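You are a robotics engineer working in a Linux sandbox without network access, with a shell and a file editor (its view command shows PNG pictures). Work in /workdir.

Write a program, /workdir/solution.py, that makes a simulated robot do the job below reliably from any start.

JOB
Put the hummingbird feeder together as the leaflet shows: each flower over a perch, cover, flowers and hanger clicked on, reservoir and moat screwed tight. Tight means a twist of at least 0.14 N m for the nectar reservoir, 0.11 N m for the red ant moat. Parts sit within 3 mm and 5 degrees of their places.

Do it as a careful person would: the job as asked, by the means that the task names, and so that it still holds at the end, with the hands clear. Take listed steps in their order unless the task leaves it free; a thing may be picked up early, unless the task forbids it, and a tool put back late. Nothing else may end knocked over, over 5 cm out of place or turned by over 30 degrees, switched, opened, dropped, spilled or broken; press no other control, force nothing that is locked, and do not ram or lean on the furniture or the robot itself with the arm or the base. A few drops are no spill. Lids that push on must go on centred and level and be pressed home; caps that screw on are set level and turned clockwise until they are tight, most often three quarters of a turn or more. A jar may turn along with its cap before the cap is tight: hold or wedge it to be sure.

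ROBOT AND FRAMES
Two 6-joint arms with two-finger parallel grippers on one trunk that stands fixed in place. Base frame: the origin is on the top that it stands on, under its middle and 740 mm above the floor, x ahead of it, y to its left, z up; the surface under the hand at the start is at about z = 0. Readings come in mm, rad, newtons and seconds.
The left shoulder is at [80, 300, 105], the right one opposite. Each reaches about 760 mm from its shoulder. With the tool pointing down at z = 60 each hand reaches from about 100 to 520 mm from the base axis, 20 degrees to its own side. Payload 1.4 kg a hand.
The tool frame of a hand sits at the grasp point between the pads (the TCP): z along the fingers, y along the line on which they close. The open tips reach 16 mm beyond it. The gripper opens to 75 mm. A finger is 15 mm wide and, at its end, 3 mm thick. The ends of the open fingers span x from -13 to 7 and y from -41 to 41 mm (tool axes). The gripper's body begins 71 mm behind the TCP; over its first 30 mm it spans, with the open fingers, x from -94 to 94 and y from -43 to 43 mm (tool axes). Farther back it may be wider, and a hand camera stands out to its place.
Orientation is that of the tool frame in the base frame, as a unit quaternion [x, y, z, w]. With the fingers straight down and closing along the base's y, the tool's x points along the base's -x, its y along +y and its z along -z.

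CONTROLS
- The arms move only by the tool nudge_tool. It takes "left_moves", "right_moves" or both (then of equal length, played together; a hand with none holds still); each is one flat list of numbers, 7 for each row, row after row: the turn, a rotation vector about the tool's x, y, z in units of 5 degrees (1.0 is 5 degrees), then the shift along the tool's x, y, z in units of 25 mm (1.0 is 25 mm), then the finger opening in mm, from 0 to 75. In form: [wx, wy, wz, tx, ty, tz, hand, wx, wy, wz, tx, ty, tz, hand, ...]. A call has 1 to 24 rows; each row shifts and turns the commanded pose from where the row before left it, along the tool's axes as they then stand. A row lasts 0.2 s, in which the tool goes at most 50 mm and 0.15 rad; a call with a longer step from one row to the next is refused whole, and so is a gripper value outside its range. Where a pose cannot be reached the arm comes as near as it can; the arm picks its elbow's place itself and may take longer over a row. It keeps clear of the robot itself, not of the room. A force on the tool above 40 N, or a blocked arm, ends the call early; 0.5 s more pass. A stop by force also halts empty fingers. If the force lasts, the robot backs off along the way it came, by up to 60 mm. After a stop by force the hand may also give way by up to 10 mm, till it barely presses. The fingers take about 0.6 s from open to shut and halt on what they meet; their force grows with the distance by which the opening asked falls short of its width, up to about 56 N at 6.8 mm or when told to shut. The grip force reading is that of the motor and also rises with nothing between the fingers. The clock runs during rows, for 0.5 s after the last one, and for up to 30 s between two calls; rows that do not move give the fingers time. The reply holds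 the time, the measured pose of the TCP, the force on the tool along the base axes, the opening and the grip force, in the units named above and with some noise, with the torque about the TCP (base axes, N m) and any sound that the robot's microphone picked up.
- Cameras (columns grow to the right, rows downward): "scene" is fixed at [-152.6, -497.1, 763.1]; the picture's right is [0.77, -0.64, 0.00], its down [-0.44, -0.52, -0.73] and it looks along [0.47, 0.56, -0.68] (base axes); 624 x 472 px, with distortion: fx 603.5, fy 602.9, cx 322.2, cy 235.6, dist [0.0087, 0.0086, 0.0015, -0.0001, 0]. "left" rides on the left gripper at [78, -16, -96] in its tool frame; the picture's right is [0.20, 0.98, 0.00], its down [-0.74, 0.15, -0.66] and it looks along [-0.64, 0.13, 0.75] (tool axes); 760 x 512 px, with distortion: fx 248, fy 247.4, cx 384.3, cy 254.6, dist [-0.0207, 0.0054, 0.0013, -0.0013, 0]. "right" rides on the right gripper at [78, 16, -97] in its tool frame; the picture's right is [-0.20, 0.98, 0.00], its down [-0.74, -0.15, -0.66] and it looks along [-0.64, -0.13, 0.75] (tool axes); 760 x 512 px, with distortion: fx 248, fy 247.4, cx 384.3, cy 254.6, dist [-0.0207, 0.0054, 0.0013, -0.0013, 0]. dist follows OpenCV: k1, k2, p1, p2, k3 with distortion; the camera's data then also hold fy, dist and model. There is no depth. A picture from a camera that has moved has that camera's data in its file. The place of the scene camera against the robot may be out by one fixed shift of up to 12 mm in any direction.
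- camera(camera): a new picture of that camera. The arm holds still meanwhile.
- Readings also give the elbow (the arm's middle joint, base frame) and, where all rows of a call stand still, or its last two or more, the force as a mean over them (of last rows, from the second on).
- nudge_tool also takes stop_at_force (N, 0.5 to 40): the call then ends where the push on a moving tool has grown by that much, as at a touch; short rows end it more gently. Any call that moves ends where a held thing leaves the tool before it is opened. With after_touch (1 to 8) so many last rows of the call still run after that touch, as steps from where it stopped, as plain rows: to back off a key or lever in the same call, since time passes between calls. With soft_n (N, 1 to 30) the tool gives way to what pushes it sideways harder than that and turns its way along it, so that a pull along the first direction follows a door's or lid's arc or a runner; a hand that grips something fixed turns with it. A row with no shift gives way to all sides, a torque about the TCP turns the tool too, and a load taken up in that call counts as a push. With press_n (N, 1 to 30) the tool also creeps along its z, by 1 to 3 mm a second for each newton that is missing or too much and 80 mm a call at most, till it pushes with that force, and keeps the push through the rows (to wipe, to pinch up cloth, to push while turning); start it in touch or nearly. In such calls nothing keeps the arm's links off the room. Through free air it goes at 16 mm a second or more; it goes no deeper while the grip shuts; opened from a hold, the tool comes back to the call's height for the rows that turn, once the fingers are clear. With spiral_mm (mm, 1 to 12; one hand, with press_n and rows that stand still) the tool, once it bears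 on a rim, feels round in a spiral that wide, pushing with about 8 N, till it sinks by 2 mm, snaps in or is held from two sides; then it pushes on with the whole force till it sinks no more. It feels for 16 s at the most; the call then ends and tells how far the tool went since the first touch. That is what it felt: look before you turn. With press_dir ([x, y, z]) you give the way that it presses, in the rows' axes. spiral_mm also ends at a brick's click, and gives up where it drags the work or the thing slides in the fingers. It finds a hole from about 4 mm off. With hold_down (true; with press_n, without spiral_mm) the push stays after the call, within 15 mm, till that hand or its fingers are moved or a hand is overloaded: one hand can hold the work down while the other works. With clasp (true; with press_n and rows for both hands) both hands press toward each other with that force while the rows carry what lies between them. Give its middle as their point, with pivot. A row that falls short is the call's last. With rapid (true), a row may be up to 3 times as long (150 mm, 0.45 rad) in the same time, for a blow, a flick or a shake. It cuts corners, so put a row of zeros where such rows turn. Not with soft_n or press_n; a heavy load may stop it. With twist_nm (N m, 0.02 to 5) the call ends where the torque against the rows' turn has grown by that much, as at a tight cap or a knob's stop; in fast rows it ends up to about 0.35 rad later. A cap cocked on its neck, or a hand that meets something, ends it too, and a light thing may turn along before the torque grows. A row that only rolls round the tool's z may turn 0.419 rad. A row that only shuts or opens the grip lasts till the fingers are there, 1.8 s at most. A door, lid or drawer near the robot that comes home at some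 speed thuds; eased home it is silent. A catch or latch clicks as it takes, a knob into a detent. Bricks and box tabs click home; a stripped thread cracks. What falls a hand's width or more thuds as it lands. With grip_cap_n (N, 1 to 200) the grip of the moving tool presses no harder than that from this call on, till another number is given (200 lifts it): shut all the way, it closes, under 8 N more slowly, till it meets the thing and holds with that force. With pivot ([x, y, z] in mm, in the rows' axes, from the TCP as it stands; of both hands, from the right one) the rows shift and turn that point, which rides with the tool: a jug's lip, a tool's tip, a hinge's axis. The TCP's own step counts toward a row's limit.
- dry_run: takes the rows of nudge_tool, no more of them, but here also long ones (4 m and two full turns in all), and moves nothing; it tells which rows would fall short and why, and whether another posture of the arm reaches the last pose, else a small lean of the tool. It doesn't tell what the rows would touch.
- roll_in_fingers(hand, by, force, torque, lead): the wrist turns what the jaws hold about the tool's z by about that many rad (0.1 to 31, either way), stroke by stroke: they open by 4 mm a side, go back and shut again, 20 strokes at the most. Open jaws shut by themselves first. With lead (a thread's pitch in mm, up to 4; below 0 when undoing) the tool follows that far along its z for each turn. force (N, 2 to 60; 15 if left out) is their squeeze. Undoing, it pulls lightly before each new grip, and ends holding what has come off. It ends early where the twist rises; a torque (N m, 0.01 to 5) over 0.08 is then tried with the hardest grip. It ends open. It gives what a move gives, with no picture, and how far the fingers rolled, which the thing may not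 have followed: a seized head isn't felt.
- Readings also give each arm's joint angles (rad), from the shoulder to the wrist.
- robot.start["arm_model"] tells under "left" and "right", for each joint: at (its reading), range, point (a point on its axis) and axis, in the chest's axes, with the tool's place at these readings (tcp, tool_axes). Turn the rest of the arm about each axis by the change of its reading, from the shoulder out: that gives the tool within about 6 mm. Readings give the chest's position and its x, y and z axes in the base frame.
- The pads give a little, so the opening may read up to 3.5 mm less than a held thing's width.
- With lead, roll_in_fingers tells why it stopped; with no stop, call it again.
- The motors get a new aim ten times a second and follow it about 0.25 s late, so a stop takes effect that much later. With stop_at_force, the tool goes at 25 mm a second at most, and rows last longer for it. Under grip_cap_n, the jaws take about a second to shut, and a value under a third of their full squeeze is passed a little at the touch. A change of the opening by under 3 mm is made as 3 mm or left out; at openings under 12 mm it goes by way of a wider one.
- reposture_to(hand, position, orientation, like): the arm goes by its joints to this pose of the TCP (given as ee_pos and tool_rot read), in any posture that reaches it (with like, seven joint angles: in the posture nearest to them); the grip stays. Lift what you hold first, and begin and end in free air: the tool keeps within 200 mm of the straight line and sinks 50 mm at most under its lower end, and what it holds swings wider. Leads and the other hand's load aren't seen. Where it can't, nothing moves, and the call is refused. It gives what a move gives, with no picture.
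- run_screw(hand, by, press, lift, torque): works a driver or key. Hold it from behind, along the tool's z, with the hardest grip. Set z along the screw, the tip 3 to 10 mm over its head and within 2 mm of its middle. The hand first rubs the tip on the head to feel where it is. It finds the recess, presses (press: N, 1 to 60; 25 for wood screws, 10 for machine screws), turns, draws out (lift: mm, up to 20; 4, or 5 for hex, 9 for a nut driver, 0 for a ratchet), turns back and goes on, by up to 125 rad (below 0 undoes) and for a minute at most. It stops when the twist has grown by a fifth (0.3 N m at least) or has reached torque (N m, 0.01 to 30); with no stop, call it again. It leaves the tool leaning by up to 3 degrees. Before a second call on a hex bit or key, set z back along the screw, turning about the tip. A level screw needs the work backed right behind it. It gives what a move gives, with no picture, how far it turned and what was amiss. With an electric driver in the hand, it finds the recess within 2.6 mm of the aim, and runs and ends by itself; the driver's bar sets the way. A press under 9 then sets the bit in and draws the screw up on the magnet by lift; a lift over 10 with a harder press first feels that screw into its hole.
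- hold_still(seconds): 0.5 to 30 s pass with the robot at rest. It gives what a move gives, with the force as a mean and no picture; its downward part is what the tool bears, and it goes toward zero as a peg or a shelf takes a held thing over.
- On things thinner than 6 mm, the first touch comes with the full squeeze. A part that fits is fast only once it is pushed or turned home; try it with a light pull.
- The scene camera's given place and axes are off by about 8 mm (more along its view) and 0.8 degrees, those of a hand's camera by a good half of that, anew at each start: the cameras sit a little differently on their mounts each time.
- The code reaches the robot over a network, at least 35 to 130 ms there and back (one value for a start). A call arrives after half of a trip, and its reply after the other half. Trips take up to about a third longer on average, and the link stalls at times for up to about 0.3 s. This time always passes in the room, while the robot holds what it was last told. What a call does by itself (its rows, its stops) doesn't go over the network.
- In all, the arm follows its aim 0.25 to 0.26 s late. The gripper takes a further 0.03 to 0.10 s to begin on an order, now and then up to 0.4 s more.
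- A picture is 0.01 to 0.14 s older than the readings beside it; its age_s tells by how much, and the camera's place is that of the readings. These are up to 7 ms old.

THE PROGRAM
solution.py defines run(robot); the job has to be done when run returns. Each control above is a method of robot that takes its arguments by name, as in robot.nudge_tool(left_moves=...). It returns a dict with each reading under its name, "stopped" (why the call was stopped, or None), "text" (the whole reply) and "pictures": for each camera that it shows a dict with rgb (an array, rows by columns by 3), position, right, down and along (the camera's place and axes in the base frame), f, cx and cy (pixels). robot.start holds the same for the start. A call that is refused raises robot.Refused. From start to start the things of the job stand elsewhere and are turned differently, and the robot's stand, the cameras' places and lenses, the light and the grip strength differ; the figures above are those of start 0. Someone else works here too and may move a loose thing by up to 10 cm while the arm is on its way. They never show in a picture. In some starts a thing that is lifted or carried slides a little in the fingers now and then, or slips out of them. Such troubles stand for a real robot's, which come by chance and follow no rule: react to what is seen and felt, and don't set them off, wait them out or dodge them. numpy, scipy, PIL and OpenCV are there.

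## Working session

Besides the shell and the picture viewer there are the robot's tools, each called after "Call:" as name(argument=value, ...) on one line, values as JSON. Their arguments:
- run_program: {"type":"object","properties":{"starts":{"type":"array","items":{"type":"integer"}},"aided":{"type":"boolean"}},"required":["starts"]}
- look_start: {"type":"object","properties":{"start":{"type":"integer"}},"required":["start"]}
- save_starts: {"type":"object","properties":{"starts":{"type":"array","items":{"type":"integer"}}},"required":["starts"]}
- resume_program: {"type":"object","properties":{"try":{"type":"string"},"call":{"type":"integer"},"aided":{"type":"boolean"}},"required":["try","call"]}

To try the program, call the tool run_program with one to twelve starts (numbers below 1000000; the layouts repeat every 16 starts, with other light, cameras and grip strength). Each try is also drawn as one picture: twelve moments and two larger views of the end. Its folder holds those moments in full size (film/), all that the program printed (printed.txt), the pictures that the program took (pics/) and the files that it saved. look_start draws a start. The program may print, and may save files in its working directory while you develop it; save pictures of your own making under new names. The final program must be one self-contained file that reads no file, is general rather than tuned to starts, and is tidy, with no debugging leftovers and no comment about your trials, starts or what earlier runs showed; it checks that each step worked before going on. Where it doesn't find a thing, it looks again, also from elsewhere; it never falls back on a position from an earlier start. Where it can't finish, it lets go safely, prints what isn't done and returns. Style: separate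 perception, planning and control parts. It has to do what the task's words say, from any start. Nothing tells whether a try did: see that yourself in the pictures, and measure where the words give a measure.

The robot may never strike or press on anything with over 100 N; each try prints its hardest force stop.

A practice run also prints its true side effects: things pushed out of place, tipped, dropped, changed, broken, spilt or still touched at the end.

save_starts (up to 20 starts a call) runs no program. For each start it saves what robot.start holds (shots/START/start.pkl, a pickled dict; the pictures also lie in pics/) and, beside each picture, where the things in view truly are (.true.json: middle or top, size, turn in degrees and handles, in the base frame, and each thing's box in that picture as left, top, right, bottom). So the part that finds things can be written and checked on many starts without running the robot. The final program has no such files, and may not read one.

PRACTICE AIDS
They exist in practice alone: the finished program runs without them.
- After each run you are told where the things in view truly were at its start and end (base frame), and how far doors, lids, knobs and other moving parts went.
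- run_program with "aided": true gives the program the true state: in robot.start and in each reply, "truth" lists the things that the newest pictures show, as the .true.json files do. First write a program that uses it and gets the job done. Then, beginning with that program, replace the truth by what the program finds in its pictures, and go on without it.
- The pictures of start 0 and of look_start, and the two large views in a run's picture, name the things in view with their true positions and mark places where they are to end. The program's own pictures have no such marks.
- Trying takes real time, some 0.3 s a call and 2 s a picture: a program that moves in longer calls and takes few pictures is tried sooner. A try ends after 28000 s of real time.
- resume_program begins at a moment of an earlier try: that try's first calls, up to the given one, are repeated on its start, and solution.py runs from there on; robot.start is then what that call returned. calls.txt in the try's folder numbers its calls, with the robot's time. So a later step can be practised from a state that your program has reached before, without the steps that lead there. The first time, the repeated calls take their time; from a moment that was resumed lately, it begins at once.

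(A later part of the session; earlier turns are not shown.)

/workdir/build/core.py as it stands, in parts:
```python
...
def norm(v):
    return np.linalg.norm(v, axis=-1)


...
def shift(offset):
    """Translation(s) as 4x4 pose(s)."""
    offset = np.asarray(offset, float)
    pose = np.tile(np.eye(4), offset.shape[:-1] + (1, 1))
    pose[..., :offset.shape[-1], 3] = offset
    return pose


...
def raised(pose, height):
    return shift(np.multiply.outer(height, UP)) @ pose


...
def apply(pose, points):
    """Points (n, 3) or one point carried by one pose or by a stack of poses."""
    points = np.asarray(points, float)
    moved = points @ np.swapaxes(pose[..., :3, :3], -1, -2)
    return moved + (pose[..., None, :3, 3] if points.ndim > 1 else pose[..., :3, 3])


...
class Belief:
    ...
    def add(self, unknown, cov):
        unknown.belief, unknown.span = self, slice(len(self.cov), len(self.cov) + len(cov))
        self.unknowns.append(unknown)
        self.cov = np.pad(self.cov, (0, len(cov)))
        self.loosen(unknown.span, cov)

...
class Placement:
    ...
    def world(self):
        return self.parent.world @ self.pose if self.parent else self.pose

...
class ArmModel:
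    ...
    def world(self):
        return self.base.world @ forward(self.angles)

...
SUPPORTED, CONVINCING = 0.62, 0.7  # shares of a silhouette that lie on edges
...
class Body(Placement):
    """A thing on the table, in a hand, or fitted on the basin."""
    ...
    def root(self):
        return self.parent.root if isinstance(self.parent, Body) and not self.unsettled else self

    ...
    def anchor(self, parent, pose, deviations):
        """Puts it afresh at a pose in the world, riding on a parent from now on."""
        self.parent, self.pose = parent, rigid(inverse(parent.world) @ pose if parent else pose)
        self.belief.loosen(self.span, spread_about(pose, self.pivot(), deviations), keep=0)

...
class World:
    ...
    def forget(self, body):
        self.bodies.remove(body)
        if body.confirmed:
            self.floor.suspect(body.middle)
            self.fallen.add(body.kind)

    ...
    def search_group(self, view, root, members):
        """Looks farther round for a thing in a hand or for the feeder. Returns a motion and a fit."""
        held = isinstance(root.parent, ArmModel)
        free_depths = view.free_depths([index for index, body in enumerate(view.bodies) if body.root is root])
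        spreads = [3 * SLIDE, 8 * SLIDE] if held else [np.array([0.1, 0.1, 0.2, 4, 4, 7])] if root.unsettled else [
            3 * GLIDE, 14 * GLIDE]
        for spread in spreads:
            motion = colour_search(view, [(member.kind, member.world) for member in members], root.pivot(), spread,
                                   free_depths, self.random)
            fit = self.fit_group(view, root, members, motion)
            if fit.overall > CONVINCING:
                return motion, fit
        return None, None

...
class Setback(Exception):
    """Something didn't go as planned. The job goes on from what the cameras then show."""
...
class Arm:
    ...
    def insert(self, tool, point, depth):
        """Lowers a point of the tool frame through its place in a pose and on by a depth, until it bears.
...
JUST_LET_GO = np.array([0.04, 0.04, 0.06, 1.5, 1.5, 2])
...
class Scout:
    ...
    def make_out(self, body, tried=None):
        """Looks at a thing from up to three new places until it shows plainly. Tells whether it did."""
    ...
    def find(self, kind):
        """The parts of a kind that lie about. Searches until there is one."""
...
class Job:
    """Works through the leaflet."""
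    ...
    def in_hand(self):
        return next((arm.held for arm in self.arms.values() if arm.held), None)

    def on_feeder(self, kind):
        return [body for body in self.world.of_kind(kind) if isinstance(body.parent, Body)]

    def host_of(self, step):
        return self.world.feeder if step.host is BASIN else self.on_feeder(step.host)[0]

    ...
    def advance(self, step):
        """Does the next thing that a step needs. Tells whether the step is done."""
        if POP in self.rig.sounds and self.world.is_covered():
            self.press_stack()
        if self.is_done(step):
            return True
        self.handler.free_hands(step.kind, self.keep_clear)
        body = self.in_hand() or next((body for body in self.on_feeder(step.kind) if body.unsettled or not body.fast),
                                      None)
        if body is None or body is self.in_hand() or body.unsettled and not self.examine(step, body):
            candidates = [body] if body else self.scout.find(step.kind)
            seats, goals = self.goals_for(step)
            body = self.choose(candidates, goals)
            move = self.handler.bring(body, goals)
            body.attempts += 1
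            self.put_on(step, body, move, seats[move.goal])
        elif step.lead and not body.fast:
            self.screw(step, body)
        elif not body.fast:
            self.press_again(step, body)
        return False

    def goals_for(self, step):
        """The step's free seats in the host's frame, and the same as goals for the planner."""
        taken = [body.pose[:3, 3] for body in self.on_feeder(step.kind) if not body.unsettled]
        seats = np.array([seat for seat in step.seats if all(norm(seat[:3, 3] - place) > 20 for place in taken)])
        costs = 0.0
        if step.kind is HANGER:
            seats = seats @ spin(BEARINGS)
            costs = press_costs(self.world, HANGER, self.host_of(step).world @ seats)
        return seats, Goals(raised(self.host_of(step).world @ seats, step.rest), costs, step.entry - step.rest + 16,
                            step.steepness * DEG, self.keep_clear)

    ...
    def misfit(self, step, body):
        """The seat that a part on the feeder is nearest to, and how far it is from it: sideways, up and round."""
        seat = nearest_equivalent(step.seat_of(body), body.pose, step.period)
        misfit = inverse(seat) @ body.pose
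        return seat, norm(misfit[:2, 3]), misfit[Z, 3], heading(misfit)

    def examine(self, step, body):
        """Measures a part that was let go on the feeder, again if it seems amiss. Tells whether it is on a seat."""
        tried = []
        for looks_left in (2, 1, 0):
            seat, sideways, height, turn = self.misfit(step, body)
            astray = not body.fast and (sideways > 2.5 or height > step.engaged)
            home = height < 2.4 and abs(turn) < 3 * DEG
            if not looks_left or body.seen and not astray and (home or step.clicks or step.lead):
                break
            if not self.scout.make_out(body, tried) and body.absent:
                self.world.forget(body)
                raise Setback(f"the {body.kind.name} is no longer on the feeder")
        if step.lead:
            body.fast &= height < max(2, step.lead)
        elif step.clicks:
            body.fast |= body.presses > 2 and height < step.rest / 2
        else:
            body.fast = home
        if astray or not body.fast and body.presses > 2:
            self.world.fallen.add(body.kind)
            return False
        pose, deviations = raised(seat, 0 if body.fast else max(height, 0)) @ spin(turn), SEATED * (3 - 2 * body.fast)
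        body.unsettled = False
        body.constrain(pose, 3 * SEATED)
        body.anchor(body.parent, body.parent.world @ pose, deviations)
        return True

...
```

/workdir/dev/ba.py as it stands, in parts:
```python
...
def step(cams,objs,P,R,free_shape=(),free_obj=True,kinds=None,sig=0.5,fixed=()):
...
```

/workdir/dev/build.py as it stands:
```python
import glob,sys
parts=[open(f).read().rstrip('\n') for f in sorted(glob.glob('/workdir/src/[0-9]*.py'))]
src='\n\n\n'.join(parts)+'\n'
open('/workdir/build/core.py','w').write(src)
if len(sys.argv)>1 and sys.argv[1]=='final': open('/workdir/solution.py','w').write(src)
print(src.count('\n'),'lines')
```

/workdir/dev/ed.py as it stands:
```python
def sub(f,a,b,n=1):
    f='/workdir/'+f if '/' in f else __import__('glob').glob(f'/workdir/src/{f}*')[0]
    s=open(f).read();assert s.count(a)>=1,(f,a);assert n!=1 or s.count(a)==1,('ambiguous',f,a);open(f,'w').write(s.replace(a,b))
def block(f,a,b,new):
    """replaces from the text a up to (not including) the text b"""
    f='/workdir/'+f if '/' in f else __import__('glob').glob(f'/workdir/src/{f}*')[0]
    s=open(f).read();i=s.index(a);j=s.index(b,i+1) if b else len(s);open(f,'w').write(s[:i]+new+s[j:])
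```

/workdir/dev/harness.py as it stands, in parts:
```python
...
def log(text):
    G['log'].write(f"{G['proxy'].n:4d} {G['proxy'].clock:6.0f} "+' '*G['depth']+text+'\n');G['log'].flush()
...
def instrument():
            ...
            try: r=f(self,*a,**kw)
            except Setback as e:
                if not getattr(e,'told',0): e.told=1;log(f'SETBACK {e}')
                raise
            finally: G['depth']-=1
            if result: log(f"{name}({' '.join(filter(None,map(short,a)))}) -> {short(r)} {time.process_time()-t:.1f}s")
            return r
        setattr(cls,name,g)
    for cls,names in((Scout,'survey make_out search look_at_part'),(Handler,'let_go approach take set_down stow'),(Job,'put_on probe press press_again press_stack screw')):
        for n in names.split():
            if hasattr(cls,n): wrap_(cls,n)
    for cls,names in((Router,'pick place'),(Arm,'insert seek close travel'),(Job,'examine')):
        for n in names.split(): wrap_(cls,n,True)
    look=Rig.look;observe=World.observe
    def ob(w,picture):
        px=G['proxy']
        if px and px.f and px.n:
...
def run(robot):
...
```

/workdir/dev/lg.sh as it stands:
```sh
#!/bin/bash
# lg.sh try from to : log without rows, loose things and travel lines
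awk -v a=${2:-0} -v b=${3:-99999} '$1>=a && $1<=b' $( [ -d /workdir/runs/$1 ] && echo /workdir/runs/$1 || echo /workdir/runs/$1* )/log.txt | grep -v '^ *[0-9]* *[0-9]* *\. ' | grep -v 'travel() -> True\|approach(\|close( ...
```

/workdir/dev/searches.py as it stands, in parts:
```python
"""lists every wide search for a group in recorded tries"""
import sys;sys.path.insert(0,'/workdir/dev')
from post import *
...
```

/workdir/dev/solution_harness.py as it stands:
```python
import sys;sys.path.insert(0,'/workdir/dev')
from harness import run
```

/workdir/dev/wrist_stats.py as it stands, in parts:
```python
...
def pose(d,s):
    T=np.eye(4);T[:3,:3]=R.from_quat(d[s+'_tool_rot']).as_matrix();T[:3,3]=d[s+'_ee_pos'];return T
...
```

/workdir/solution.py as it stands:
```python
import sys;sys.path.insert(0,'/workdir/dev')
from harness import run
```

```bash
cd /workdir && python3 - <<'E'
import sys;sys.path.insert(0,'/workdir/dev')
from ed import *
sub('55','''        """Looks farther round for a thing in a hand or for the feeder. Returns a motion and a fit."""
''','''        """Looks farther round for a thing in a hand or for the feeder. Returns a motion and a fit.

        One flower or perch looks like another, so these alone don't prove that the feeder has moved far.
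        """
''')
sub('55','''            if fit.overall > CONVINCING:
                return motion, fit
''','''            telling = [member.kind.count == 1 for member in members] & (fit.support > SUPPORTED) & (fit.extent > 20)
            far = not root.parent and norm(apply(motion, root.middle) - root.middle) > 20
            if fit.overall > CONVINCING and (telling.any() or not far):
                return motion, fit
''')
sub('80','''            candidates = [body] if body else self.scout.find(step.kind)
''','''            candidates = [body] if body else self.find_parts(step)
''')
sub('80','''    def goals_for(self, step):
        """The step's free seats in the host's frame, and the same as goals for the planner."""
        taken = [body.pose[:3, 3] for body in self.on_feeder(step.kind) if not body.unsettled]
        seats = np.array([seat for seat in step.seats if all(norm(seat[:3, 3] - place) > 20 for place in taken)])
        costs = 0.0
''','''    def find_parts(self, step):
        """The parts for a step that lie about. If there is none, one may have dropped onto its seat."""
        try:
            return self.scout.find(step.kind)
        except Setback:
            self.check_seats(step)
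            raise

    def free_seats(self, step):
        """The seats, in the host's frame, on which no part has settled."""
        taken = [body.pose[:3, 3] for body in self.on_feeder(step.kind) if not body.unsettled]
        return np.array([seat for seat in step.seats if all(norm(seat[:3, 3] - place) > 20 for place in taken)])

    def check_seats(self, step):
        """Supposes a missing part on each empty seat in turn, and keeps it where two pictures bear that out."""
        host = self.host_of(step)
        for seat in self.free_seats(step):
            if any(norm((other.pose - seat)[:2, 3]) < 20 for other in self.on_feeder(step.kind)):
                continue
            body, tried, found = Body(self.world.belief, step.kind), [], False
            body.confirmed = body.unsettled = True
            body.anchor(host, raised(host.world @ seat, step.rest), JUST_LET_GO)
            self.world.bodies.append(body)
            try:
                if all(self.scout.make_out(body, tried) for _ in range(2)):
                    _, sideways, height, _ = self.misfit(step, body)
                    found = sideways < 2.5 and -2 < height < step.engaged
            finally:
                if not found:
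                    self.world.bodies.remove(body)
            if found:
                return

    def goals_for(self, step):
        """The step's free seats in the host's frame, and the same as goals for the planner."""
        seats, costs = self.free_seats(step), 0.0
''')
sub('80','''            if not self.scout.make_out(body, tried) and body.absent:
                self.world.forget(body)
                raise Setback(f"the {body.kind.name} is no longer on the feeder")
''','''            if not self.scout.make_out(body, tried) and (body.absent or astray and looks_left == 1):
                self.world.forget(body)
                self.check_seats(step)
                raise Setback(f"the {body.kind.name} doesn't show where it was let go")
''')
E
python3 dev/build.py; grep -n "body.grip\|\.grip\b" src/*.py | grep -v "move.grip\|self.grip" ; ls dev/*.py | tr '\n' ' '; grep -n "def is_loose" -A6 src/*.py
```

```text
3231 lines
src/65_grasps.py:367:        side, grasp, grip = self.body.parent.side, inverse(self.body.pose), self.body.grip
src/70_control.py:120:        if body and self.model.width < body.grip.width - 6:
src/80_task.py:156:        body.grip, body.unsettled, body.fast, body.attempts, body.presses = grip, False, False, 0, 0
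src/80_task.py:185:        arm, pose, opening = self.arms[move.side], resting(body.kind, move.tool @ body.pose), body.grip.opening
src/80_task.py:463:            self.press(step, arm, body, tool_at(step.rest), body.grip)
src/80_task.py:468:        self.handler.let_go(arm, body.grip.opening)
dev/ba.py dev/base0.py dev/base_stats.py dev/build.py dev/calib.py dev/contact.py dev/data.py dev/ed.py dev/eng.py dev/errm.py dev/exp_askew.py dev/exp_bias.py dev/exp_cock.py dev/exp_drop.py dev/exp_far.py dev/exp_jitter.py dev/exp_settle.py dev/exp_spiral.py dev/exp_topple.py dev/final.py dev/fitfing.py dev/grasps16.py dev/harness.py dev/kin0.py dev/lib1.py dev/lib2.py dev/mock.py dev/post.py dev/prof.py dev/reach.py dev/replay.py dev/rests.py dev/righting.py dev/searches.py dev/shapes.py dev/sheet.py dev/show.py dev/sight.py dev/solution_harness.py dev/tape.py dev/twist.py dev/wrist_stats.py dev/yaw.py src/65_grasps.py:132:def is_loose(body):
src/65_grasps.py-133-    """Whether it is a part that lies about and may be put elsewhere."""
src/65_grasps.py-134-    return body.kind in PARTS and body.kind is not BASIN and not body.parent
src/65_grasps.py-135-
src/65_grasps.py-136-
src/65_grasps.py-137-def table_gaps(side, tools, opening):
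src/65_grasps.py-138-    """By how much the hand at each pose stays above the table, beyond a margin."""
```

```bash
cd /workdir && python3 - <<'E'
import sys;sys.path.insert(0,'/workdir/dev')
from ed import *
sub('80','''    def free_seats(self, step):
        """The seats, in the host's frame, on which no part has settled."""
        taken = [body.pose[:3, 3] for body in self.on_feeder(step.kind) if not body.unsettled]
''','''    def free_seats(self, step, but=None):
        """The seats, in the host's frame, that hold no part but the given one."""
        taken = [body.pose[:3, 3] for body in self.on_feeder(step.kind) if body is not but]
''')
sub('80','''            if any(norm((other.pose - seat)[:2, 3]) < 20 for other in self.on_feeder(step.kind)):
                continue
''','')
sub('80','''    def goals_for(self, step):
        """The step's free seats in the host's frame, and the same as goals for the planner."""
        seats, costs = self.free_seats(step), 0.0
''','''    def goals_for(self, step, body):
        """The seats that are free for a part, in the host's frame, and the same as goals for the planner."""
        seats, costs = self.free_seats(step, body), 0.0
''')
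sub('80','seats, goals = self.goals_for(step)','seats, goals = self.goals_for(step, body)')
sub('80','Supposes a missing part on each empty seat','Supposes a missing part on each free seat')
E
grep -n "goals_for" src/*.py dev/*.py; python3 dev/build.py
cat > dev/exp_seats.py <<'E'
# checks empty seats before each kind's first part, and loses each kind's first part after it is let go
put_on=Job.put_on;advance=Job.advance;done=set();lost=set();rng=np.random.default_rng(5)
def adv(job,step):
    if step not in done and not job.in_hand():
        done.add(step);n=len(job.on_feeder(step.kind));free=job.free_seats
        job.free_seats=lambda s,b=None:free(s,b)[-1:]
        try: job.check_seats(step)
        finally: del job.free_seats
        log(f'EXP empty {step.kind.name}: {"FALSE POSITIVE" if len(job.on_feeder(step.kind))>n else "ok"}')
    return advance(job,step)
def put(job,step,body,move,seat):
    put_on(job,step,body,move,seat)
    if step not in lost:
        lost.add(step);a=rng.uniform(0,6.28);d=max(45,1.3*min(step.kind.shape.high[:2]))
        body.anchor(body.parent,shift([d*np.cos(a),d*np.sin(a),4])@body.world,JUST_LET_GO);body.seen=False
        log(f'EXP displaced {step.kind.name}')
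Job.put_on=put;Job.advance=adv
job.run()
E
echo '{"setbacks":16,"exp":"exp_seats.py"}' > dev/limit.json; sed -i "s/(Job,'put_on probe press press_again press_stack screw')/(Job,'put_on probe press press_again press_stack screw check_seats')/" dev/harness.py; cp dev/solution_harness.py solution.py
```

```text
src/80_task.py:351:            seats, goals = self.goals_for(step, body)
src/80_task.py:393:    def goals_for(self, step, body):
dev/exp_far.py:6:    move=Router(w,b,job.goals_for(STEPS[3])[1]).pick(H.failed_grasps);arm=job.arms[move.side]
dev/exp_settle.py:4:move=Router(w,b,job.goals_for(STEPS[3])[1]).pick();arm=job.arms[move.side];arm.opening=39
dev/exp_spiral.py:2:seats,goals=job.goals_for(step);body=job.choose(step,goals);move=job.handler.bring(body,goals);seat=seats[move.goal]
3229 lines
```

Call:
run_program(starts=[200,130,133], aided=true)

```text
start 200: the program ran to its end; ended at 1743 s after 756 calls; force stops 0; side effects: none; picture: runs/087_start200/film.png
truly, at the start (base frame, mm): feeder basin middle [261.0, 261.0, 13.0], turned -114.0 degrees; white baffle ring middle [382.0, 425.0, 9.0], turned 151.0 degrees; green perch middle [536.0, 602.0, 10.0], turned 76.0 degrees; green perch middle [422.0, 607.0, 10.0], turned 164.0 degrees; green perch middle [273.0, -1.0, 10.0], turned -37.0 degrees; green perch middle [403.0, 291.0, 10.0], turned 40.0 degrees; feeder cover middle [124.0, 636.0, 15.0], turned 14.0 degrees; yellow flower port middle [375.0, -170.0, 11.0], turned 170.0 degrees; yellow flower port middle [236.0, 130.0, 11.0], turned -98.0 degrees; yellow flower port middle [183.0, -93.0, 11.0], turned -161.0 degrees; yellow flower port middle [529.0, 4.0, 11.0], turned 170.0 degrees; nectar reservoir middle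 [389.0, 70.0, 29.0], turned 168.0 degrees; red ant moat middle [608.0, 7.0, 20.0], turned -57.0 degrees; hanger middle [486.0, 296.0, 8.0], turned 125.0 degrees; drying block middle [478.0, 126.0, 13.0], turned -80.0 degrees; leaflet middle [664.0, 270.0, 133.0], turned -90.0 degrees
truly, at the end (base frame, mm): feeder basin middle [303.0, -1.0, 13.0], turned -91.0 degrees; green perch middle [235.0, 70.0, 14.0], turned 134.0 degrees; green perch middle [374.0, 67.0, 14.0], turned 44.0 degrees; green perch middle [371.0, -71.0, 14.0], turned -46.0 degrees; green perch middle [232.0, -68.0, 14.0], turned -136.0 degrees; feeder cover middle [303.0, -1.0, 34.0], turned 179.0 degrees; yellow flower port middle [268.0, -35.0, 41.0], turned 148.0 degrees; yellow flower port middle [338.0, 33.0, 41.0], turned 46.0 degrees; yellow flower port middle [337.0, -36.0, 41.0], turned 91.0 degrees; yellow flower port middle [269.0, 34.0, 42.0], turned 174.0 degrees; nectar reservoir middle [115.0, 121.0, 29.0], turned 30.0 degrees; red ant moat middle [608.0, 7.0, 20.0], turned -57.0 degrees; hanger middle [486.0, 296.0, 8.0], turned 125.0 degrees; drying block middle [478.0, 126.0, 13.0], turned -80.0 degrees
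[35] the cover didn't show plainly. [133] the baffle doesn't show where it was let go. [146] the cover lies otherwise than was thought. [196] the cover doesn't show where it was let go. [329] the perch doesn't show where it was let go. [536] the flower doesn't show where it was let go. ENOUGH
calls 756 pics 182 clock 1743 real 1439 cpu 401

start 130: the program ran to its end; ended at 2365 s after 1017 calls; force stops 0; side effects: none; picture: runs/087_start130/film.png
truly, at the start (base frame, mm): feeder basin middle [314.0, -204.0, 13.0], turned -180.0 degrees; white baffle ring middle [157.0, -186.0, 9.0], turned -79.0 degrees; green perch middle [139.0, 99.0, 10.0], turned -38.0 degrees; green perch middle [451.0, 212.0, 10.0], turned 80.0 degrees; green perch middle [81.0, -445.0, 10.0], turned 22.0 degrees; green perch middle [541.0, -446.0, 10.0], turned -80.0 degrees; feeder cover middle [406.0, 51.0, 15.0], turned -97.0 degrees; yellow flower port middle [159.0, -83.0, 11.0], turned -35.0 degrees; yellow flower port middle [274.0, -363.0, 11.0], turned 137.0 degrees; yellow flower port middle [253.0, -100.0, 11.0], turned -9.0 degrees; nectar reservoir middle [327.0, -576.0, 29.0], turned -34.0 degrees; red ant moat middle [449.0, -163.0, 20.0], turned 38.0 degrees; hanger middle [329.0, -76.0, 8.0], turned 2.0 degrees; drying block middle [410.0, -350.0, 13.0], turned -90.0 degrees; leaflet middle [614.0, -180.0, 133.0], turned -90.0 degrees
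truly, at the end (base frame, mm): feeder basin middle [326.0, 25.0, 13.0], turned 175.0 degrees; green perch middle [389.0, -50.0, 14.0], turned -50.0 degrees; green perch middle [400.0, 88.0, 14.0], turned 40.0 degrees; green perch middle [252.0, -39.0, 14.0], turned -140.0 degrees; green perch middle [262.0, 99.0, 14.0], turned 130.0 degrees; feeder cover middle [326.0, 25.0, 34.0], turned -95.0 degrees; yellow flower port middle [363.0, 56.0, 41.0], turned -163.0 degrees; yellow flower port middle [288.0, -7.0, 42.0], turned -149.0 degrees; yellow flower port middle [357.0, -13.0, 42.0], turned 42.0 degrees; nectar reservoir middle [326.0, 25.0, 107.0], turned 109.0 degrees; red ant moat middle [326.0, 25.0, 189.0], turned -48.0 degrees; hanger middle [326.0, 25.0, 229.0], turned 171.0 degrees; drying block middle [410.0, -350.0, 13.0], turned -90.0 degrees; leaflet middle [614.0, -180.0, 133.0], turned -90.0 degrees
[119] the baffle doesn't show where it was let go. [176] the cover doesn't show where it was let go. [249] the perch lies otherwise than was thought. [291] the perch doesn't show where it was let go. [397] no perch in sight. [496] the flower doesn't show where it was let go. [707] the reservoir doesn't show where it was let go. [829] the moat doesn't show where it was let go. [990] the hanger doesn't show where it was let go. [1014] The feeder is put together. 
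calls 1017 pics 234 clock 2365 real 1974 cpu 473

start 133: the program ran to its end; ended at 1450 s after 637 calls; force stops 1, the hardest at 42 N; side effects: none; picture: runs/087_start133/film.png
truly, at the start (base frame, mm): feeder basin middle [332.0, -14.0, 13.0], turned -94.0 degrees; white baffle ring middle [307.0, 214.0, 9.0], turned 155.0 degrees; green perch middle [495.0, 65.0, 10.0], turned 79.0 degrees; green perch middle [344.0, 437.0, 10.0], turned -78.0 degrees; green perch middle [142.0, -243.0, 10.0], turned -77.0 degrees; green perch middle [259.0, -201.0, 10.0], turned 31.0 degrees; feeder cover middle [497.0, 467.0, 15.0], turned -127.0 degrees; yellow flower port middle [387.0, -356.0, 11.0], turned 127.0 degrees; yellow flower port middle [276.0, -307.0, 11.0], turned -122.0 degrees; yellow flower port middle [497.0, -362.0, 11.0], turned 151.0 degrees; yellow flower port middle [275.0, 115.0, 11.0], turned -108.0 degrees; nectar reservoir middle [452.0, -119.0, 28.0], turned -85.0 degrees; red ant moat middle [584.0, -359.0, 20.0], turned -84.0 degrees; hanger middle [128.0, -62.0, 8.0], turned -92.0 degrees; drying block middle [460.0, -200.0, 13.0], turned -90.0 degrees; leaflet middle [662.0, -18.0, 133.0], turned -91.0 degrees
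truly, at the end (base frame, mm): feeder basin middle [301.0, -3.0, 13.0], turned -91.0 degrees; white baffle ring middle [301.0, -3.0, 13.0], turned 147.0 degrees; green perch middle [370.0, 66.0, 14.0], turned 44.0 degrees; green perch middle [231.0, -71.0, 14.0], turned -136.0 degrees; green perch middle [232.0, 67.0, 14.0], turned 134.0 degrees; green perch middle [369.0, -72.0, 14.0], turned -46.0 degrees; feeder cover middle [301.0, -3.0, 34.0], turned -91.0 degrees; yellow flower port middle [267.0, 33.0, 41.0], turned -143.0 degrees; yellow flower port middle [335.0, -38.0, 42.0], turned -20.0 degrees; yellow flower port middle [265.0, -37.0, 42.0], turned -171.0 degrees; yellow flower port middle [336.0, 32.0, 41.0], turned 113.0 degrees; nectar reservoir middle [452.0, -119.0, 28.0], turned -85.0 degrees; red ant moat middle [584.0, -359.0, 20.0], turned -84.0 degrees; hanger middle [128.0, -62.0, 8.0], turned -92.0 degrees; drying block middle [460.0, -200.0, 13.0], turned -90.0 degrees; leaflet middle [662.0, -18.0, 133.0], turned -91.0 degrees
[83] the baffle doesn't show where it was let go. [132] the cover doesn't show where it was let go. [172] stopped in row 5 (left hand): the force on the tool passed its limit at 42 N (the readings are from after the stop); the commanded pose is now the measured one. [282] the perch doesn't show where it was let go. [430] the flower doesn't show where it was let go. ENOUGH
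calls 637 pics 144 clock 1450 real 1178 cpu 287
```

```bash
cd /workdir && for r in 087_start200 087_start130 087_start133; do echo "== $r"; grep -E "EXP|check_seats|examine|PRINT|press_again|STOP" runs/$r/log.txt | cut -c1-150 | awk '{$2="";print}' | sed 's/  */ /g' | tr '\n' '|' | cut -c1-4200; echo; done; bash dev/lg.sh 087_start133 120 185 | cut -c1-200
```

```text
== 087_start200
35 PRINT Trying again: the cover didn't show plainly.|88 check_seats(baffle)|94 EXP empty baffle: ok|120 EXP displaced baffle|128 check_seats(baffle)|133 PRINT Trying again: the baffle doesn't show where it was let go.|133 examine(baffle baffle@[299. -6. 13.]) -> True 0.0s|133 check_seats(cover)|139 EXP empty cover: ok|146 PRINT Trying again: the cover lies otherwise than was thought.|185 EXP displaced cover|192 check_seats(cover)|196 PRINT Trying again: the cover doesn't show where it was let go.|196 examine(cover cover@[301. -4. 33.]) -> True 0.0s|196 press_again(cover cover@[301. -4. 33.])|219 examine(cover cover@[301. -4. 33.]) -> True 0.0s|219 press_again(cover cover@[301. -4. 33.])|241 examine(cover cover@[303. -4. 33.]) -> True 0.0s|241 press_again(cover cover@[303. -4. 33.])|263 examine(cover cover@[303. -4. 33.]) -> True 0.0s|263 check_seats(perch)|270 EXP empty perch: ok|305 EXP displaced perch|311 check_seats(perch)|329 PRINT Trying again: the perch doesn't show where it was let go.|329 examine(perch perch@[235. -73. 14.]) -> True 0.0s|373 examine(perch perch@[372. -73. 14.]) -> True 0.0s|422 examine(perch perch@[374. 62. 14.]) -> True 0.0s|472 examine(perch perch@[236. 65. 14.]) -> True 0.0s|472 check_seats(flower)|479 EXP empty flower: ok|503 EXP displaced flower|511 check_seats(flower)|536 PRINT Trying again: the flower doesn't show where it was let go.|536 examine(flower flower@[337.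 -40. 42.]) -> True 0.0s|536 press_again(flower flower@[337. -40. 42.])|552 examine(flower flower@[337. -40. 42.]) -> True 0.0s|552 press_again(flower flower@[337. -40. 42.])|572 examine(flower flower@[337. -41. 43.]) -> True 0.0s|572 press_again(flower flower@[337. -41. 43.])|596 examine(flower flower@[334. -42. 42.]) -> False 0.0s|635 examine(flower flower@[334. -34. 42.]) -> True 0.0s|635 press_again(flower flower@[334. -34. 42.])|655 examine(flower flower@[333. -33. 43.]) -> True 0.0s|655 press_again(flower flower@[333. -33. 43.])|675 examine(flower flower@[333. -32. 41.]) -> True 0.0s|696 . l 2r F[-0.1 0.8 2. ] Tz-0.01 w26.1 z57.6 STOP stopped in row 2 (left hand): it sank and bears again, or is held from two sides; th|702 examine(flower flower@[334. 37. 41.]) -> True 1.2s|721 . r 2r F[-0.1 -1.2 1.7] Tz0.01 w26.5 z58.4 STOP stopped in row 2 (right hand): it sank and bears again, or is held from two sides; th|729 examine(flower flower@[263. -32. 41.]) -> True 0.0s|

== 087_start130
77 check_seats(baffle)|83 EXP empty baffle: ok|108 EXP displaced baffle|114 check_seats(baffle)|119 PRINT Trying again: the baffle doesn't show where it was let go.|119 examine(baffle baffle@[290. 23. 13.]) -> True 0.0s|119 check_seats(cover)|127 EXP empty cover: ok|160 EXP displaced cover|172 check_seats(cover)|176 PRINT Trying again: the cover doesn't show where it was let go.|176 examine(cover cover@[289. 24. 34.]) -> True 0.0s|176 press_again(cover cover@[289. 24. 34.])|199 examine(cover cover@[292. 24. 34.]) -> True 0.0s|199 press_again(cover cover@[292. 24. 34.])|220 examine(cover cover@[294. 23. 34.]) -> True 0.0s|220 press_again(cover cover@[294. 23. 34.])|240 examine(cover cover@[296. 24. 34.]) -> True 0.0s|240 check_seats(perch)|247 EXP empty perch: ok|249 PRINT Trying again: the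 perch lies otherwise than was thought.|272 . l 2r F[2.7 0.4 3.5] Tz-0.02 w14.6 z26.4 STOP stopped in row 2 (left hand): it sank and bears again, or is held from two sides; the c|280 EXP displaced perch|287 check_seats(perch)|291 PRINT Trying again: the perch doesn't show where it was let go.|291 examine(perch perch@[362. 93. 14.]) -> True 0.0s|324 examine(perch perch@[367. -45. 14.]) -> True 0.0s|370 examine(perch perch@[225. 88. 14.]) -> True 0.0s|391 check_seats(perch)|397 PRINT Trying again: no perch in sight.|449 examine(perch perch@[229. -49. 14.]) -> True 0.0s|449 check_seats(flower)|456 EXP empty flower: ok|485 EXP displaced flower|492 check_seats(flower)|496 PRINT Trying again: the flower doesn't show where it was let go.|496 examine(flower flower@[329. 57. 42.]) -> True 0.0s|496 press_again(flower flower@[329. 57. 42.])|515 examine(flower flower@[330. 58. 41.]) -> True 1.2s|515 press_again(flower flower@[330. 58. 41.])|533 examine(flower flower@[330. 58. 42.]) -> True 0.0s|533 press_again(flower flower@[330. 58. 42.])|554 examine(flower flower@[330. 59. 40.]) -> True 0.0s|579 examine(flower flower@[332. -12. 40.]) -> True 0.0s|604 examine(flower flower@[263. -14. 41.]) -> True 0.0s|661 examine(flower flower@[262. 54. 41.]) -> True 0.0s|661 check_seats(reservoir)|669 EXP empty reservoir: ok|697 EXP displaced reservoir|703 check_seats(reservoir)|707 PRINT Trying again: the reservoir doesn't show where it was let go.|707 examine(reservoir reservoir@[297. 20. 113.]) -> True 0.0s|778 examine(reservoir reservoir@[305. 24. 106.]) -> True 0.0s|778 check_seats(moat)|786 EXP empty moat: ok|818 EXP displaced moat|825 check_seats(moat)|829 PRINT Trying again: the moat doesn't show where it was let go.|829 examine(moat moat@[305. 24. 192.]) -> True 0.0s|946 examine(moat moat@[315.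 30. 189.]) -> True 0.0s|946 check_seats(hanger)|952 EXP empty hanger: ok|979 EXP displaced hanger|986 check_seats(hanger)|990 PRINT Trying again: the hanger doesn't show where it was let go.|990 examine(hanger hanger@[316. 29. 229.]) -> True 0.0s|990 press_again(hanger hanger@[316. 29. 229.])|1005 examine(hanger hanger@[315. 29. 228.]) -> True 0.0s|1007 examine(perch perch@[241. -34. 14.]) -> True 1.2s|1009 examine(perch perch@[388. 93. 14.]) -> True 7.5s|1011 examine(perch perch@[378. -44. 14.]) -> True 1.1s|1014 examine(perch perch@[251. 103. 14.]) -> True 4.4s|1014 PRINT The feeder is put together.|

== 087_start133
43 check_seats(baffle)|49 EXP empty baffle: ok|72 EXP displaced baffle|79 check_seats(baffle)|83 PRINT Trying again: the baffle doesn't show where it was let go.|83 examine(baffle baffle@[290. -4. 13.]) -> True 0.0s|83 check_seats(cover)|89 EXP empty cover: ok|122 EXP displaced cover|128 check_seats(cover)|132 PRINT Trying again: the cover doesn't show where it was let go.|132 examine(cover cover@[288. -4. 34.]) -> True 0.0s|132 press_again(cover cover@[288. -4. 34.])|156 examine(cover cover@[288. -5. 34.]) -> True 0.0s|156 press_again(cover cover@[288. -5. 34.])|172 . l 7r F[-0.2 1.5 14.5] Tz-0.04 w37.0 z50.4 STOP stopped in row 5 (left hand): the force on the tool passed its limit at 42 N (the re|172 PRINT Trying again: stopped in row 5 (left hand): the force on the tool passed its limit at 42 N (the readings are from after the stop); t|175 press_again(cover cover@[288. -5. 33.])|196 examine(cover cover@[287. -6. 34.]) -> True 0.0s|196 press_again(cover cover@[287. -6. 34.])|217 examine(cover cover@[288. -5. 34.]) -> True 0.0s|217 check_seats(perch)|223 EXP empty perch: ok|251 EXP displaced perch|258 check_seats(perch)|282 PRINT Trying again: the perch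 doesn't show where it was let go.|282 examine(perch perch@[357. -72. 14.]) -> True 0.0s|313 examine(perch perch@[355. 65. 14.]) -> True 0.0s|341 examine(perch perch@[219. -74. 14.]) -> True 0.0s|386 examine(perch perch@[217. 64. 14.]) -> True 0.0s|386 check_seats(flower)|392 EXP empty flower: ok|419 EXP displaced flower|426 check_seats(flower)|430 PRINT Trying again: the flower doesn't show where it was let go.|430 examine(flower flower@[321. 31. 42.]) -> True 0.0s|430 press_again(flower flower@[321. 31. 42.])|446 examine(flower flower@[321. 32. 42.]) -> True 0.0s|446 press_again(flower flower@[321. 32. 42.])|464 examine(flower flower@[323. 32. 42.]) -> True 0.0s|464 press_again(flower flower@[323. 32. 42.])|483 examine(flower flower@[324. 32. 42.]) -> False 0.0s|520 examine(flower flower@[324. 34. 41.]) -> True 0.0s|520 press_again(flower flower@[324. 34. 41.])|540 examine(flower flower@[324. 34. 42.]) -> True 0.0s|540 press_again(flower flower@[324. 34. 42.])|561 examine(flower flower@[326. 33. 41.]) -> True 0.0s|580 . r 2r F[ 0.3 -0.5 2.3] Tz0.00 w26.1 z60.6 STOP stopped in row 2 (right hand): it sank and bears again, or is held from two sides; th|584 examine(flower flower@[326. -34. 41.]) -> True 0.0s|612 examine(flower flower@[256. -35. 41.]) -> True 0.0s|

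122 LOOK left covF~[-0.1 -0.1 -0.4] 
122 EXP displaced cover
122 == CK adv cover
122 make_out(cover@[320 -91 37])
124 LOOK left covF-~ 
126 LOOK left covF-~ 
128 LOOK left covF!~ 
128 check_seats(cover)
128 make_out(cover@[288 -4 35])
130 LOOK left covF~[0.1 -0.2 0.3]
130 make_out(cover@[288 -4 34])
132 LOOK left covF~[-0.2 0.1 -0.3]
132 SETBACK the cover doesn't show where it was let go
132 PRINT Trying again: the cover doesn't show where it was let go.
132 == CK adv cover
132 examine(cover cover@[288 -4 34]) -> True 
132 press_again(cover cover@[288 -4 34])
135 LOOK left 
141 press(cover cover@[288 -4 34])
156 LOOK left covF~[0.1 -0.2 -0.3]
156 == CK adv cover
156 examine(cover cover@[288 -5 34]) -> True 
156 press_again(cover cover@[288 -5 34])
158 LOOK left 
161 press(cover cover@[287 -6 33])
172 SETBACK stopped in row 5 (left hand): the force on the tool passed its limit at 42 N (the readings are from after the stop); the commanded pose is now the measured on
172 PRINT Trying again: stopped in row 5 (left hand): the force on the tool passed its limit at 42 N (the readings are from after the stop); the commanded pose is now the
172 == CK adv cover
175 LOOK left 
175 press_again(cover cover@[288 -5 33])
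178 LOOK left 
181 press(cover cover@[288 -6 33])
```

```bash
cd /workdir && awk '$1>=590 && $1<=640' runs/087_start200/log.txt | cut -c1-170 | awk '{$2="";print}' | sed 's/  */ /g'; awk '$1>=161 && $1<=173' runs/087_start133/log.txt | cut -c1-170; grep -n "def bear" -A45 src/70_control.py
```

```text
590 . l 7r F[ 0.6 -1.4 28.3] Tz0.00 w26.5 z52.4
591 . l 7r F[ 0.3 0.9 26.1] Tz-0.01 w26.5 z49.9
592 . l 7r F[ 1.7 -1. 34.3] Tz-0.01 w26.5 z47.9
593 . l 4r F[-1.2 1.1 -4.1] Tz-0.05 w26.5 z61.5
593 let_go(42)
594 . l 3r F[ 0.7 1. -0.3] Tz-0.04 w42.5 z61.2
595 . l 8r F[-3.3 3.6 -2. ] Tz0.02 w42.5 z106.8
596 LOOK left 1.6s moa8 flo7 perF flo5 covF perF floF~[0.6 0.6 1.5]
596 == CK adv flower
596 examine(flower flower@[334. -42. 42.]) -> False 0.0s
596 pick() -> [right tilt9 at[333. -41. 57.] c0.1 b[] gNone] 1.5s
596 take(flower@[334. -42. 42.] [right tilt9 at[333. -41. 57.] c0.1 b[] gNone])
596 approach(flower@[334. -42. 42.] [right tilt9 at[333. -41. 57.] c0.1 b[] gNone])
597 . l 19r F[ 2.3 -0.2 1.3] Tz-0.02 w42.5 z184.9
597 travel() -> True 0.0s
598 . r 18r F[-2.5 -1.9 -1.2] Tz0.00 w42.1 z130.5
599 . r 17r F[-1.4 -2.3 -1.2] Tz-0.01 w42.1 z91.7
599 travel() -> True 1.6s
600 LOOK right 0.6s dry7 flo7 perF han9 flo5 covF perF perF perF floF~[ 0.8 -0.2 0.6]
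601 . r 6r F[-1.2 -0.5 1.1] Tz-0.03 w42.1 z59.6
602 . r 3r F[-2.2 -3.1 -1.1] Tz-0.03 w42.1 z60.7
603 . r 3r F[1.5 2.3 0.8] Tz0.00 w42.1 z59.1
604 . r 3r F[1.6 2.8 1.3] Tz-0.01 w26.1 z59.1
604 close() -> 0.0s
605 . r 7r F[ 0.5 0.2 -5.1] Tz0.01 w26.1 z89.0
606 LOOK right 2.3s dry7 flo7 han9 flo5 perF! perF! floH-[ 0.2 -2.1 19.3]
606 place() -> [right tilt10 at[334. -43. 58.] c0.0 b[] g3] 0.0s
606 put_on(flower flower@[330. -42. 71.] [right tilt10 at[334. -43. 58.] c0.0 b[] g3])
607 . r 5r F[ 1.8 3.3 -1.5] Tz0.07 w26.1 z84.3
607 travel() -> True 0.1s
608 LOOK right 2.2s dry7 flo7 han9 flo5 perF! perF! floH[ 2.8 -2.2 16.3]
608 look_at_part(flower@[334. -43. 66.])
609 . l 19r F[-4. 1.8 -1.8] Tz0.02 w42.5 z160.5
609 travel() -> True 0.1s
610 LOOK left 2.9s lea moa8 flo7 perF! perF! floH[ 4.4 -1.8 15.1]
611 . r 4r F[ 2.3 1.8 -2.3] Tz0.02 w26.1 z77.7
612 LOOK right 2.2s dry7 flo12 perF han9 flo14 covF perF perF floH[ 1.3 -1.5 1.7]
613 LOOK left 1.9s lea moa13 flo10 perF! flo14 perF! floH[ 1. -1.8 9.5]
614 . r 4r F[-1.8 -2.5 -5.2] Tz-0.03 w26.1 z80.0
615 LOOK right 3.0s perF han9 covF perF perF perF floH-[ 2.8 -3.9 4.8]
616 LOOK left 2.9s lea moa12 flo10 perF! perF! floH-[ 3.8 -3.9 5. ] flo12
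617 . r 4r F[-1.2 -1.6 -3.1] Tz-0.05 w26.1 z84.3
618 LOOK right 2.1s perF han7 covF perF perF floH-[ 2.5 -5. 4.4]
619 LOOK left 3.3s lea moa12 flo10 perF! perF! floH![ 2.5 -5. 4.6]
620 . r 3r F[-1.2 -2.7 -4. ] Tz-0.03 w26.1 z85.7
621 . r 3r F[ 0. 0. -1.3] Tz-0.01 w26.1 z82.2
622 . r 3r F[-1.8 -3.2 -3.9] Tz0.00 w26.1 z80.8
623 . r 4r F[-1.4 -3.9 -3. ] Tz0.01 w26.1 z75.4
624 . r 4r F[ 1.9 0.9 -1.3] Tz0.01 w26.1 z71.1
625 . r 4r F[ 2.9 2.9 -2.1] Tz0.04 w26.1 z67.2
625 insert(7.50) -> -1.20 0.1s
625 press(flower flower@[333. -34. 42.])
626 . r 7r F[-1.4 -3.7 -2.8] Tz-0.01 w26.1 z63.3
627 . r 7r F[0.9 1.9 5.7] Tz-0.01 w26.1 z60.8
628 . r 7r F[2.4 0.6 9.5] Tz0.03 w26.1 z58.0
629 . r 7r F[-0.4 -0.2 11.1] Tz-0.02 w26.1 z56.9
630 . r 7r F[ 0.1 -1. 13.6] Tz0.03 w26.1 z56.6
631 . r 7r F[-0.5 0.6 18.9] Tz0.00 w26.1 z56.1
632 . r 4r F[ 0.6 1.9 -2.7] Tz-0.05 w26.1 z65.7
632 let_go(42)
633 . r 3r F[ 1.6 2.5 -0.7] Tz-0.04 w42.1 z67.4
634 . r 8r F[-1.6 -1.1 -0.1] Tz0.00 w42.1 z114.1
635 LOOK right 2.3s dry7 res1 perF han9 covF perF perF perF floF~[1.3 0.3 0.5]
635 == CK adv flower
635 examine(flower flower@[334. -34. 42.]) -> True 0.0s
635 press_again(flower flower@[334. -34. 42.])
635 approach(flower@[334. -34. 42.] [right tilt0 at[334. -34. 57.] c0.0 b[] gNone])
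636 . l 19r F[ 1.4 -1.1 1.2] Tz-0.01 w42.5 z188.8
636 travel() -> True 0.0s
637 . r 20r F[-2.7 -2.4 -1.7] Tz0.05 w42.1 z104.3
638 . r 20r F[-1.5 -0.5 -1.2] Tz0.05 w42.1 z97.1
638 travel() -> True 0.1s
639 LOOK right 0.7s lea moa8 dry7 flo7 perF covF perF perF floF
640 . r 7r F[-1.7 -2.1 0. ] Tz0.01 w42.1 z56.1
 161    400    . l 4r F[ 1.2 -1.2  1.2] Tz0.04 w37.0 z53.3
 161    400  press(cover cover@[287.  -6.  33.])
 162    402     . l 7r F[ 2.7 -3.1  8.8] Tz-0.07 w37.0 z52.2
 163    404     . l 7r F[-2.1  4.1  7.2] Tz0.09 w37.0 z51.3
 164    406     . l 7r F[ 0.2  1.4 13.7] Tz0.10 w37.0 z51.0
 165    408     . l 7r F[ 1.  -0.6 17.3] Tz-0.09 w37.0 z50.6
 166    410     . l 7r F[-1.9  4.4 16.6] Tz0.09 w37.0 z49.7
 167    412     . l 7r F[ 0.7 -0.1 23.1] Tz-0.03 w37.0 z49.4
 168    414     . l 7r F[ 0.5  1.2 23.7] Tz0.03 w37.0 z48.5
 169    417     . l 7r F[ 2.1 -0.1 29.4] Tz-0.04 w37.0 z46.6
 170    419     . l 7r F[ 2.4 -2.2 29.7] Tz-0.08 w37.0 z44.0
 171    421     . l 7r F[-3.4  4.5 32.2] Tz0.06 w37.0 z42.5
 172    422     . l 7r F[-0.2  1.5 14.5] Tz-0.04 w37.0 z50.4 STOP stopped in row 5 (left hand): the force on the tool passed its limit at 42 N (the readings are from afte
 172    422   SETBACK stopped in row 5 (left hand): the force on the tool passed its limit at 42 N (the readings are from after the stop); the commanded pose is now the m
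 172    422 PRINT Trying again: stopped in row 5 (left hand): the force on the tool passed its limit at 42 N (the readings are from after the stop); the commanded pose is
 172    422 == CK adv cover
 172    422 let_go(57.00)
 173    424    . l 3r F[-1.1  2.1 10.4] Tz0.02 w56.8 z48.3
319:    def bear(self, force, attitude, point, turn=0.0, lead=0.0):
320-        """Pushes straight down at a point of the tool frame, with the tool turned like a given pose.
321-
322-        With a turn, the tool also goes round the vertical through the point and follows a thread down.
323-        """
324-        contact = apply(self.loaded_tool(point), point)
325-        start = shift(contact - apply(attitude, point)) @ attitude
326-        angles = np.linspace(0, turn, int(abs(turn) / (4.5 * DEG)) + 2)[1:]
327-        aims = [self.model.motors_for(q) + (self.model.compliance + 1 / STIFFNESS) * self.torques(q, point) * force
328-                for q in self.solve(raised(turned(start, angles, contact), angles * lead / (2 * np.pi)))]
329-        self.play(aims if turn else np.linspace(self.aim, aims[0], 5)[[1, 2, 3, 4, 4]])
330-        self.force = force
331-
332-    @property
333-    def twist(self):
334-        """The torque about the vertical on the tool."""
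335-        return abs(self.rig.reply[self.side + "_wrist_torque"][Z])
```

```bash
cd /workdir && python3 - <<'E'
import sys;sys.path.insert(0,'/workdir/dev')
from ed import *
sub('80','''        except Setback:
            self.check_seats(step)
''','''        except Setback:
            self.check_seats(step, Body(self.world.belief, step.kind))
''')
sub('80','''    def check_seats(self, step):
        """Supposes a missing part on each free seat in turn, and keeps it where two pictures bear that out."""
        host = self.host_of(step)
        for seat in self.free_seats(step):
            body, tried, found = Body(self.world.belief, step.kind), [], False
            body.confirmed = body.unsettled = True
            body.anchor(host, raised(host.world @ seat, step.rest), JUST_LET_GO)
''','''    def check_seats(self, step, body):
        """Supposes a missing part on each free seat in turn, and keeps it where two pictures bear that out."""
        host, seats = self.host_of(step), self.free_seats(step)
        body.confirmed = body.unsettled = True
        for seat in seats[np.argsort(norm((seats - body.pose)[:, :3, 3]))]:
            tried, found = [], False
            body.anchor(host, raised(host.world @ seat, 0 if body.fast else step.rest), JUST_LET_GO)
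''')
sub('80','''                self.check_seats(step)
                raise''','''                self.check_seats(step, body)
                raise''')
E
sed -i 's/try: job.check_seats(step)/try: job.check_seats(step,Body(job.world.belief,step.kind))/' dev/exp_seats.py; python3 dev/build.py; sed -n '/def advance/,/def choose/p' src/80_task.py; sed -n '/def examine/,/def grasp_on_top/p' src/80_task.py
```

```text
3229 lines
    def advance(self, step):
        """Does the next thing that a step needs. Tells whether the step is done."""
        if POP in self.rig.sounds and self.world.is_covered():
            self.press_stack()
        if self.is_done(step):
            return True
        self.handler.free_hands(step.kind, self.keep_clear)
        body = self.in_hand() or next((body for body in self.on_feeder(step.kind) if body.unsettled or not body.fast),
                                      None)
        if body is None or body is self.in_hand() or body.unsettled and not self.examine(step, body):
            candidates = [body] if body else self.find_parts(step)
            seats, goals = self.goals_for(step, body)
            body = self.choose(candidates, goals)
            move = self.handler.bring(body, goals)
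            body.attempts += 1
            self.put_on(step, body, move, seats[move.goal])
        elif step.lead and not body.fast:
            self.screw(step, body)
        elif not body.fast:
            self.press_again(step, body)
        return False

    def find_parts(self, step):
        """The parts for a step that lie about. If there is none, one may have dropped onto its seat."""
        try:
            return self.scout.find(step.kind)
        except Setback:
            self.check_seats(step, Body(self.world.belief, step.kind))
            raise

    def free_seats(self, step, but=None):
        """The seats, in the host's frame, that hold no part but the given one."""
        taken = [body.pose[:3, 3] for body in self.on_feeder(step.kind) if body is not but]
        return np.array([seat for seat in step.seats if all(norm(seat[:3, 3] - place) > 20 for place in taken)])

    def check_seats(self, step, body):
        """Supposes a missing part on each free seat in turn, and keeps it where two pictures bear that out."""
        host, seats = self.host_of(step), self.free_seats(step)
        body.confirmed = body.unsettled = True
        for seat in seats[np.argsort(norm((seats - body.pose)[:, :3, 3]))]:
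            tried, found = [], False
            body.anchor(host, raised(host.world @ seat, 0 if body.fast else step.rest), JUST_LET_GO)
            self.world.bodies.append(body)
            try:
                if all(self.scout.make_out(body, tried) for _ in range(2)):
                    _, sideways, height, _ = self.misfit(step, body)
                    found = sideways < 2.5 and -2 < height < step.engaged
            finally:
                if not found:
                    self.world.bodies.remove(body)
            if found:
                return

    def goals_for(self, step, body):
        """The seats that are free for a part, in the host's frame, and the same as goals for the planner."""
        seats, costs = self.free_seats(step, body), 0.0
        if step.kind is HANGER:
            seats = seats @ spin(BEARINGS)
            costs = press_costs(self.world, HANGER, self.host_of(step).world @ seats)
        return seats, Goals(raised(self.host_of(step).world @ seats, step.rest), costs, step.entry - step.rest + 16,
                            step.steepness * DEG, self.keep_clear)

    def choose(self, candidates, goals):
    def examine(self, step, body):
        """Measures a part that was let go on the feeder, again if it seems amiss. Tells whether it is on a seat."""
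        tried = []
        for looks_left in (2, 1, 0):
            seat, sideways, height, turn = self.misfit(step, body)
            astray = not body.fast and (sideways > 2.5 or height > step.engaged)
            home = height < 2.4 and abs(turn) < 3 * DEG
            if not looks_left or body.seen and not astray and (home or step.clicks or step.lead):
                break
            if not self.scout.make_out(body, tried) and (body.absent or astray and looks_left == 1):
                self.world.forget(body)
                self.check_seats(step, body)
                raise Setback(f"the {body.kind.name} doesn't show where it was let go")
        if step.lead:
            body.fast &= height < max(2, step.lead)
        elif step.clicks:
            body.fast |= body.presses > 2 and height < step.rest / 2
        else:
            body.fast = home
        if astray or not body.fast and body.presses > 2:
            self.world.fallen.add(body.kind)
            return False
        pose, deviations = raised(seat, 0 if body.fast else max(height, 0)) @ spin(turn), SEATED * (3 - 2 * body.fast)
        body.unsettled = False
        body.constrain(pose, 3 * SEATED)
        body.anchor(body.parent, body.parent.world @ pose, deviations)
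        return True

    def grasp_on_top(self, body, move):
```

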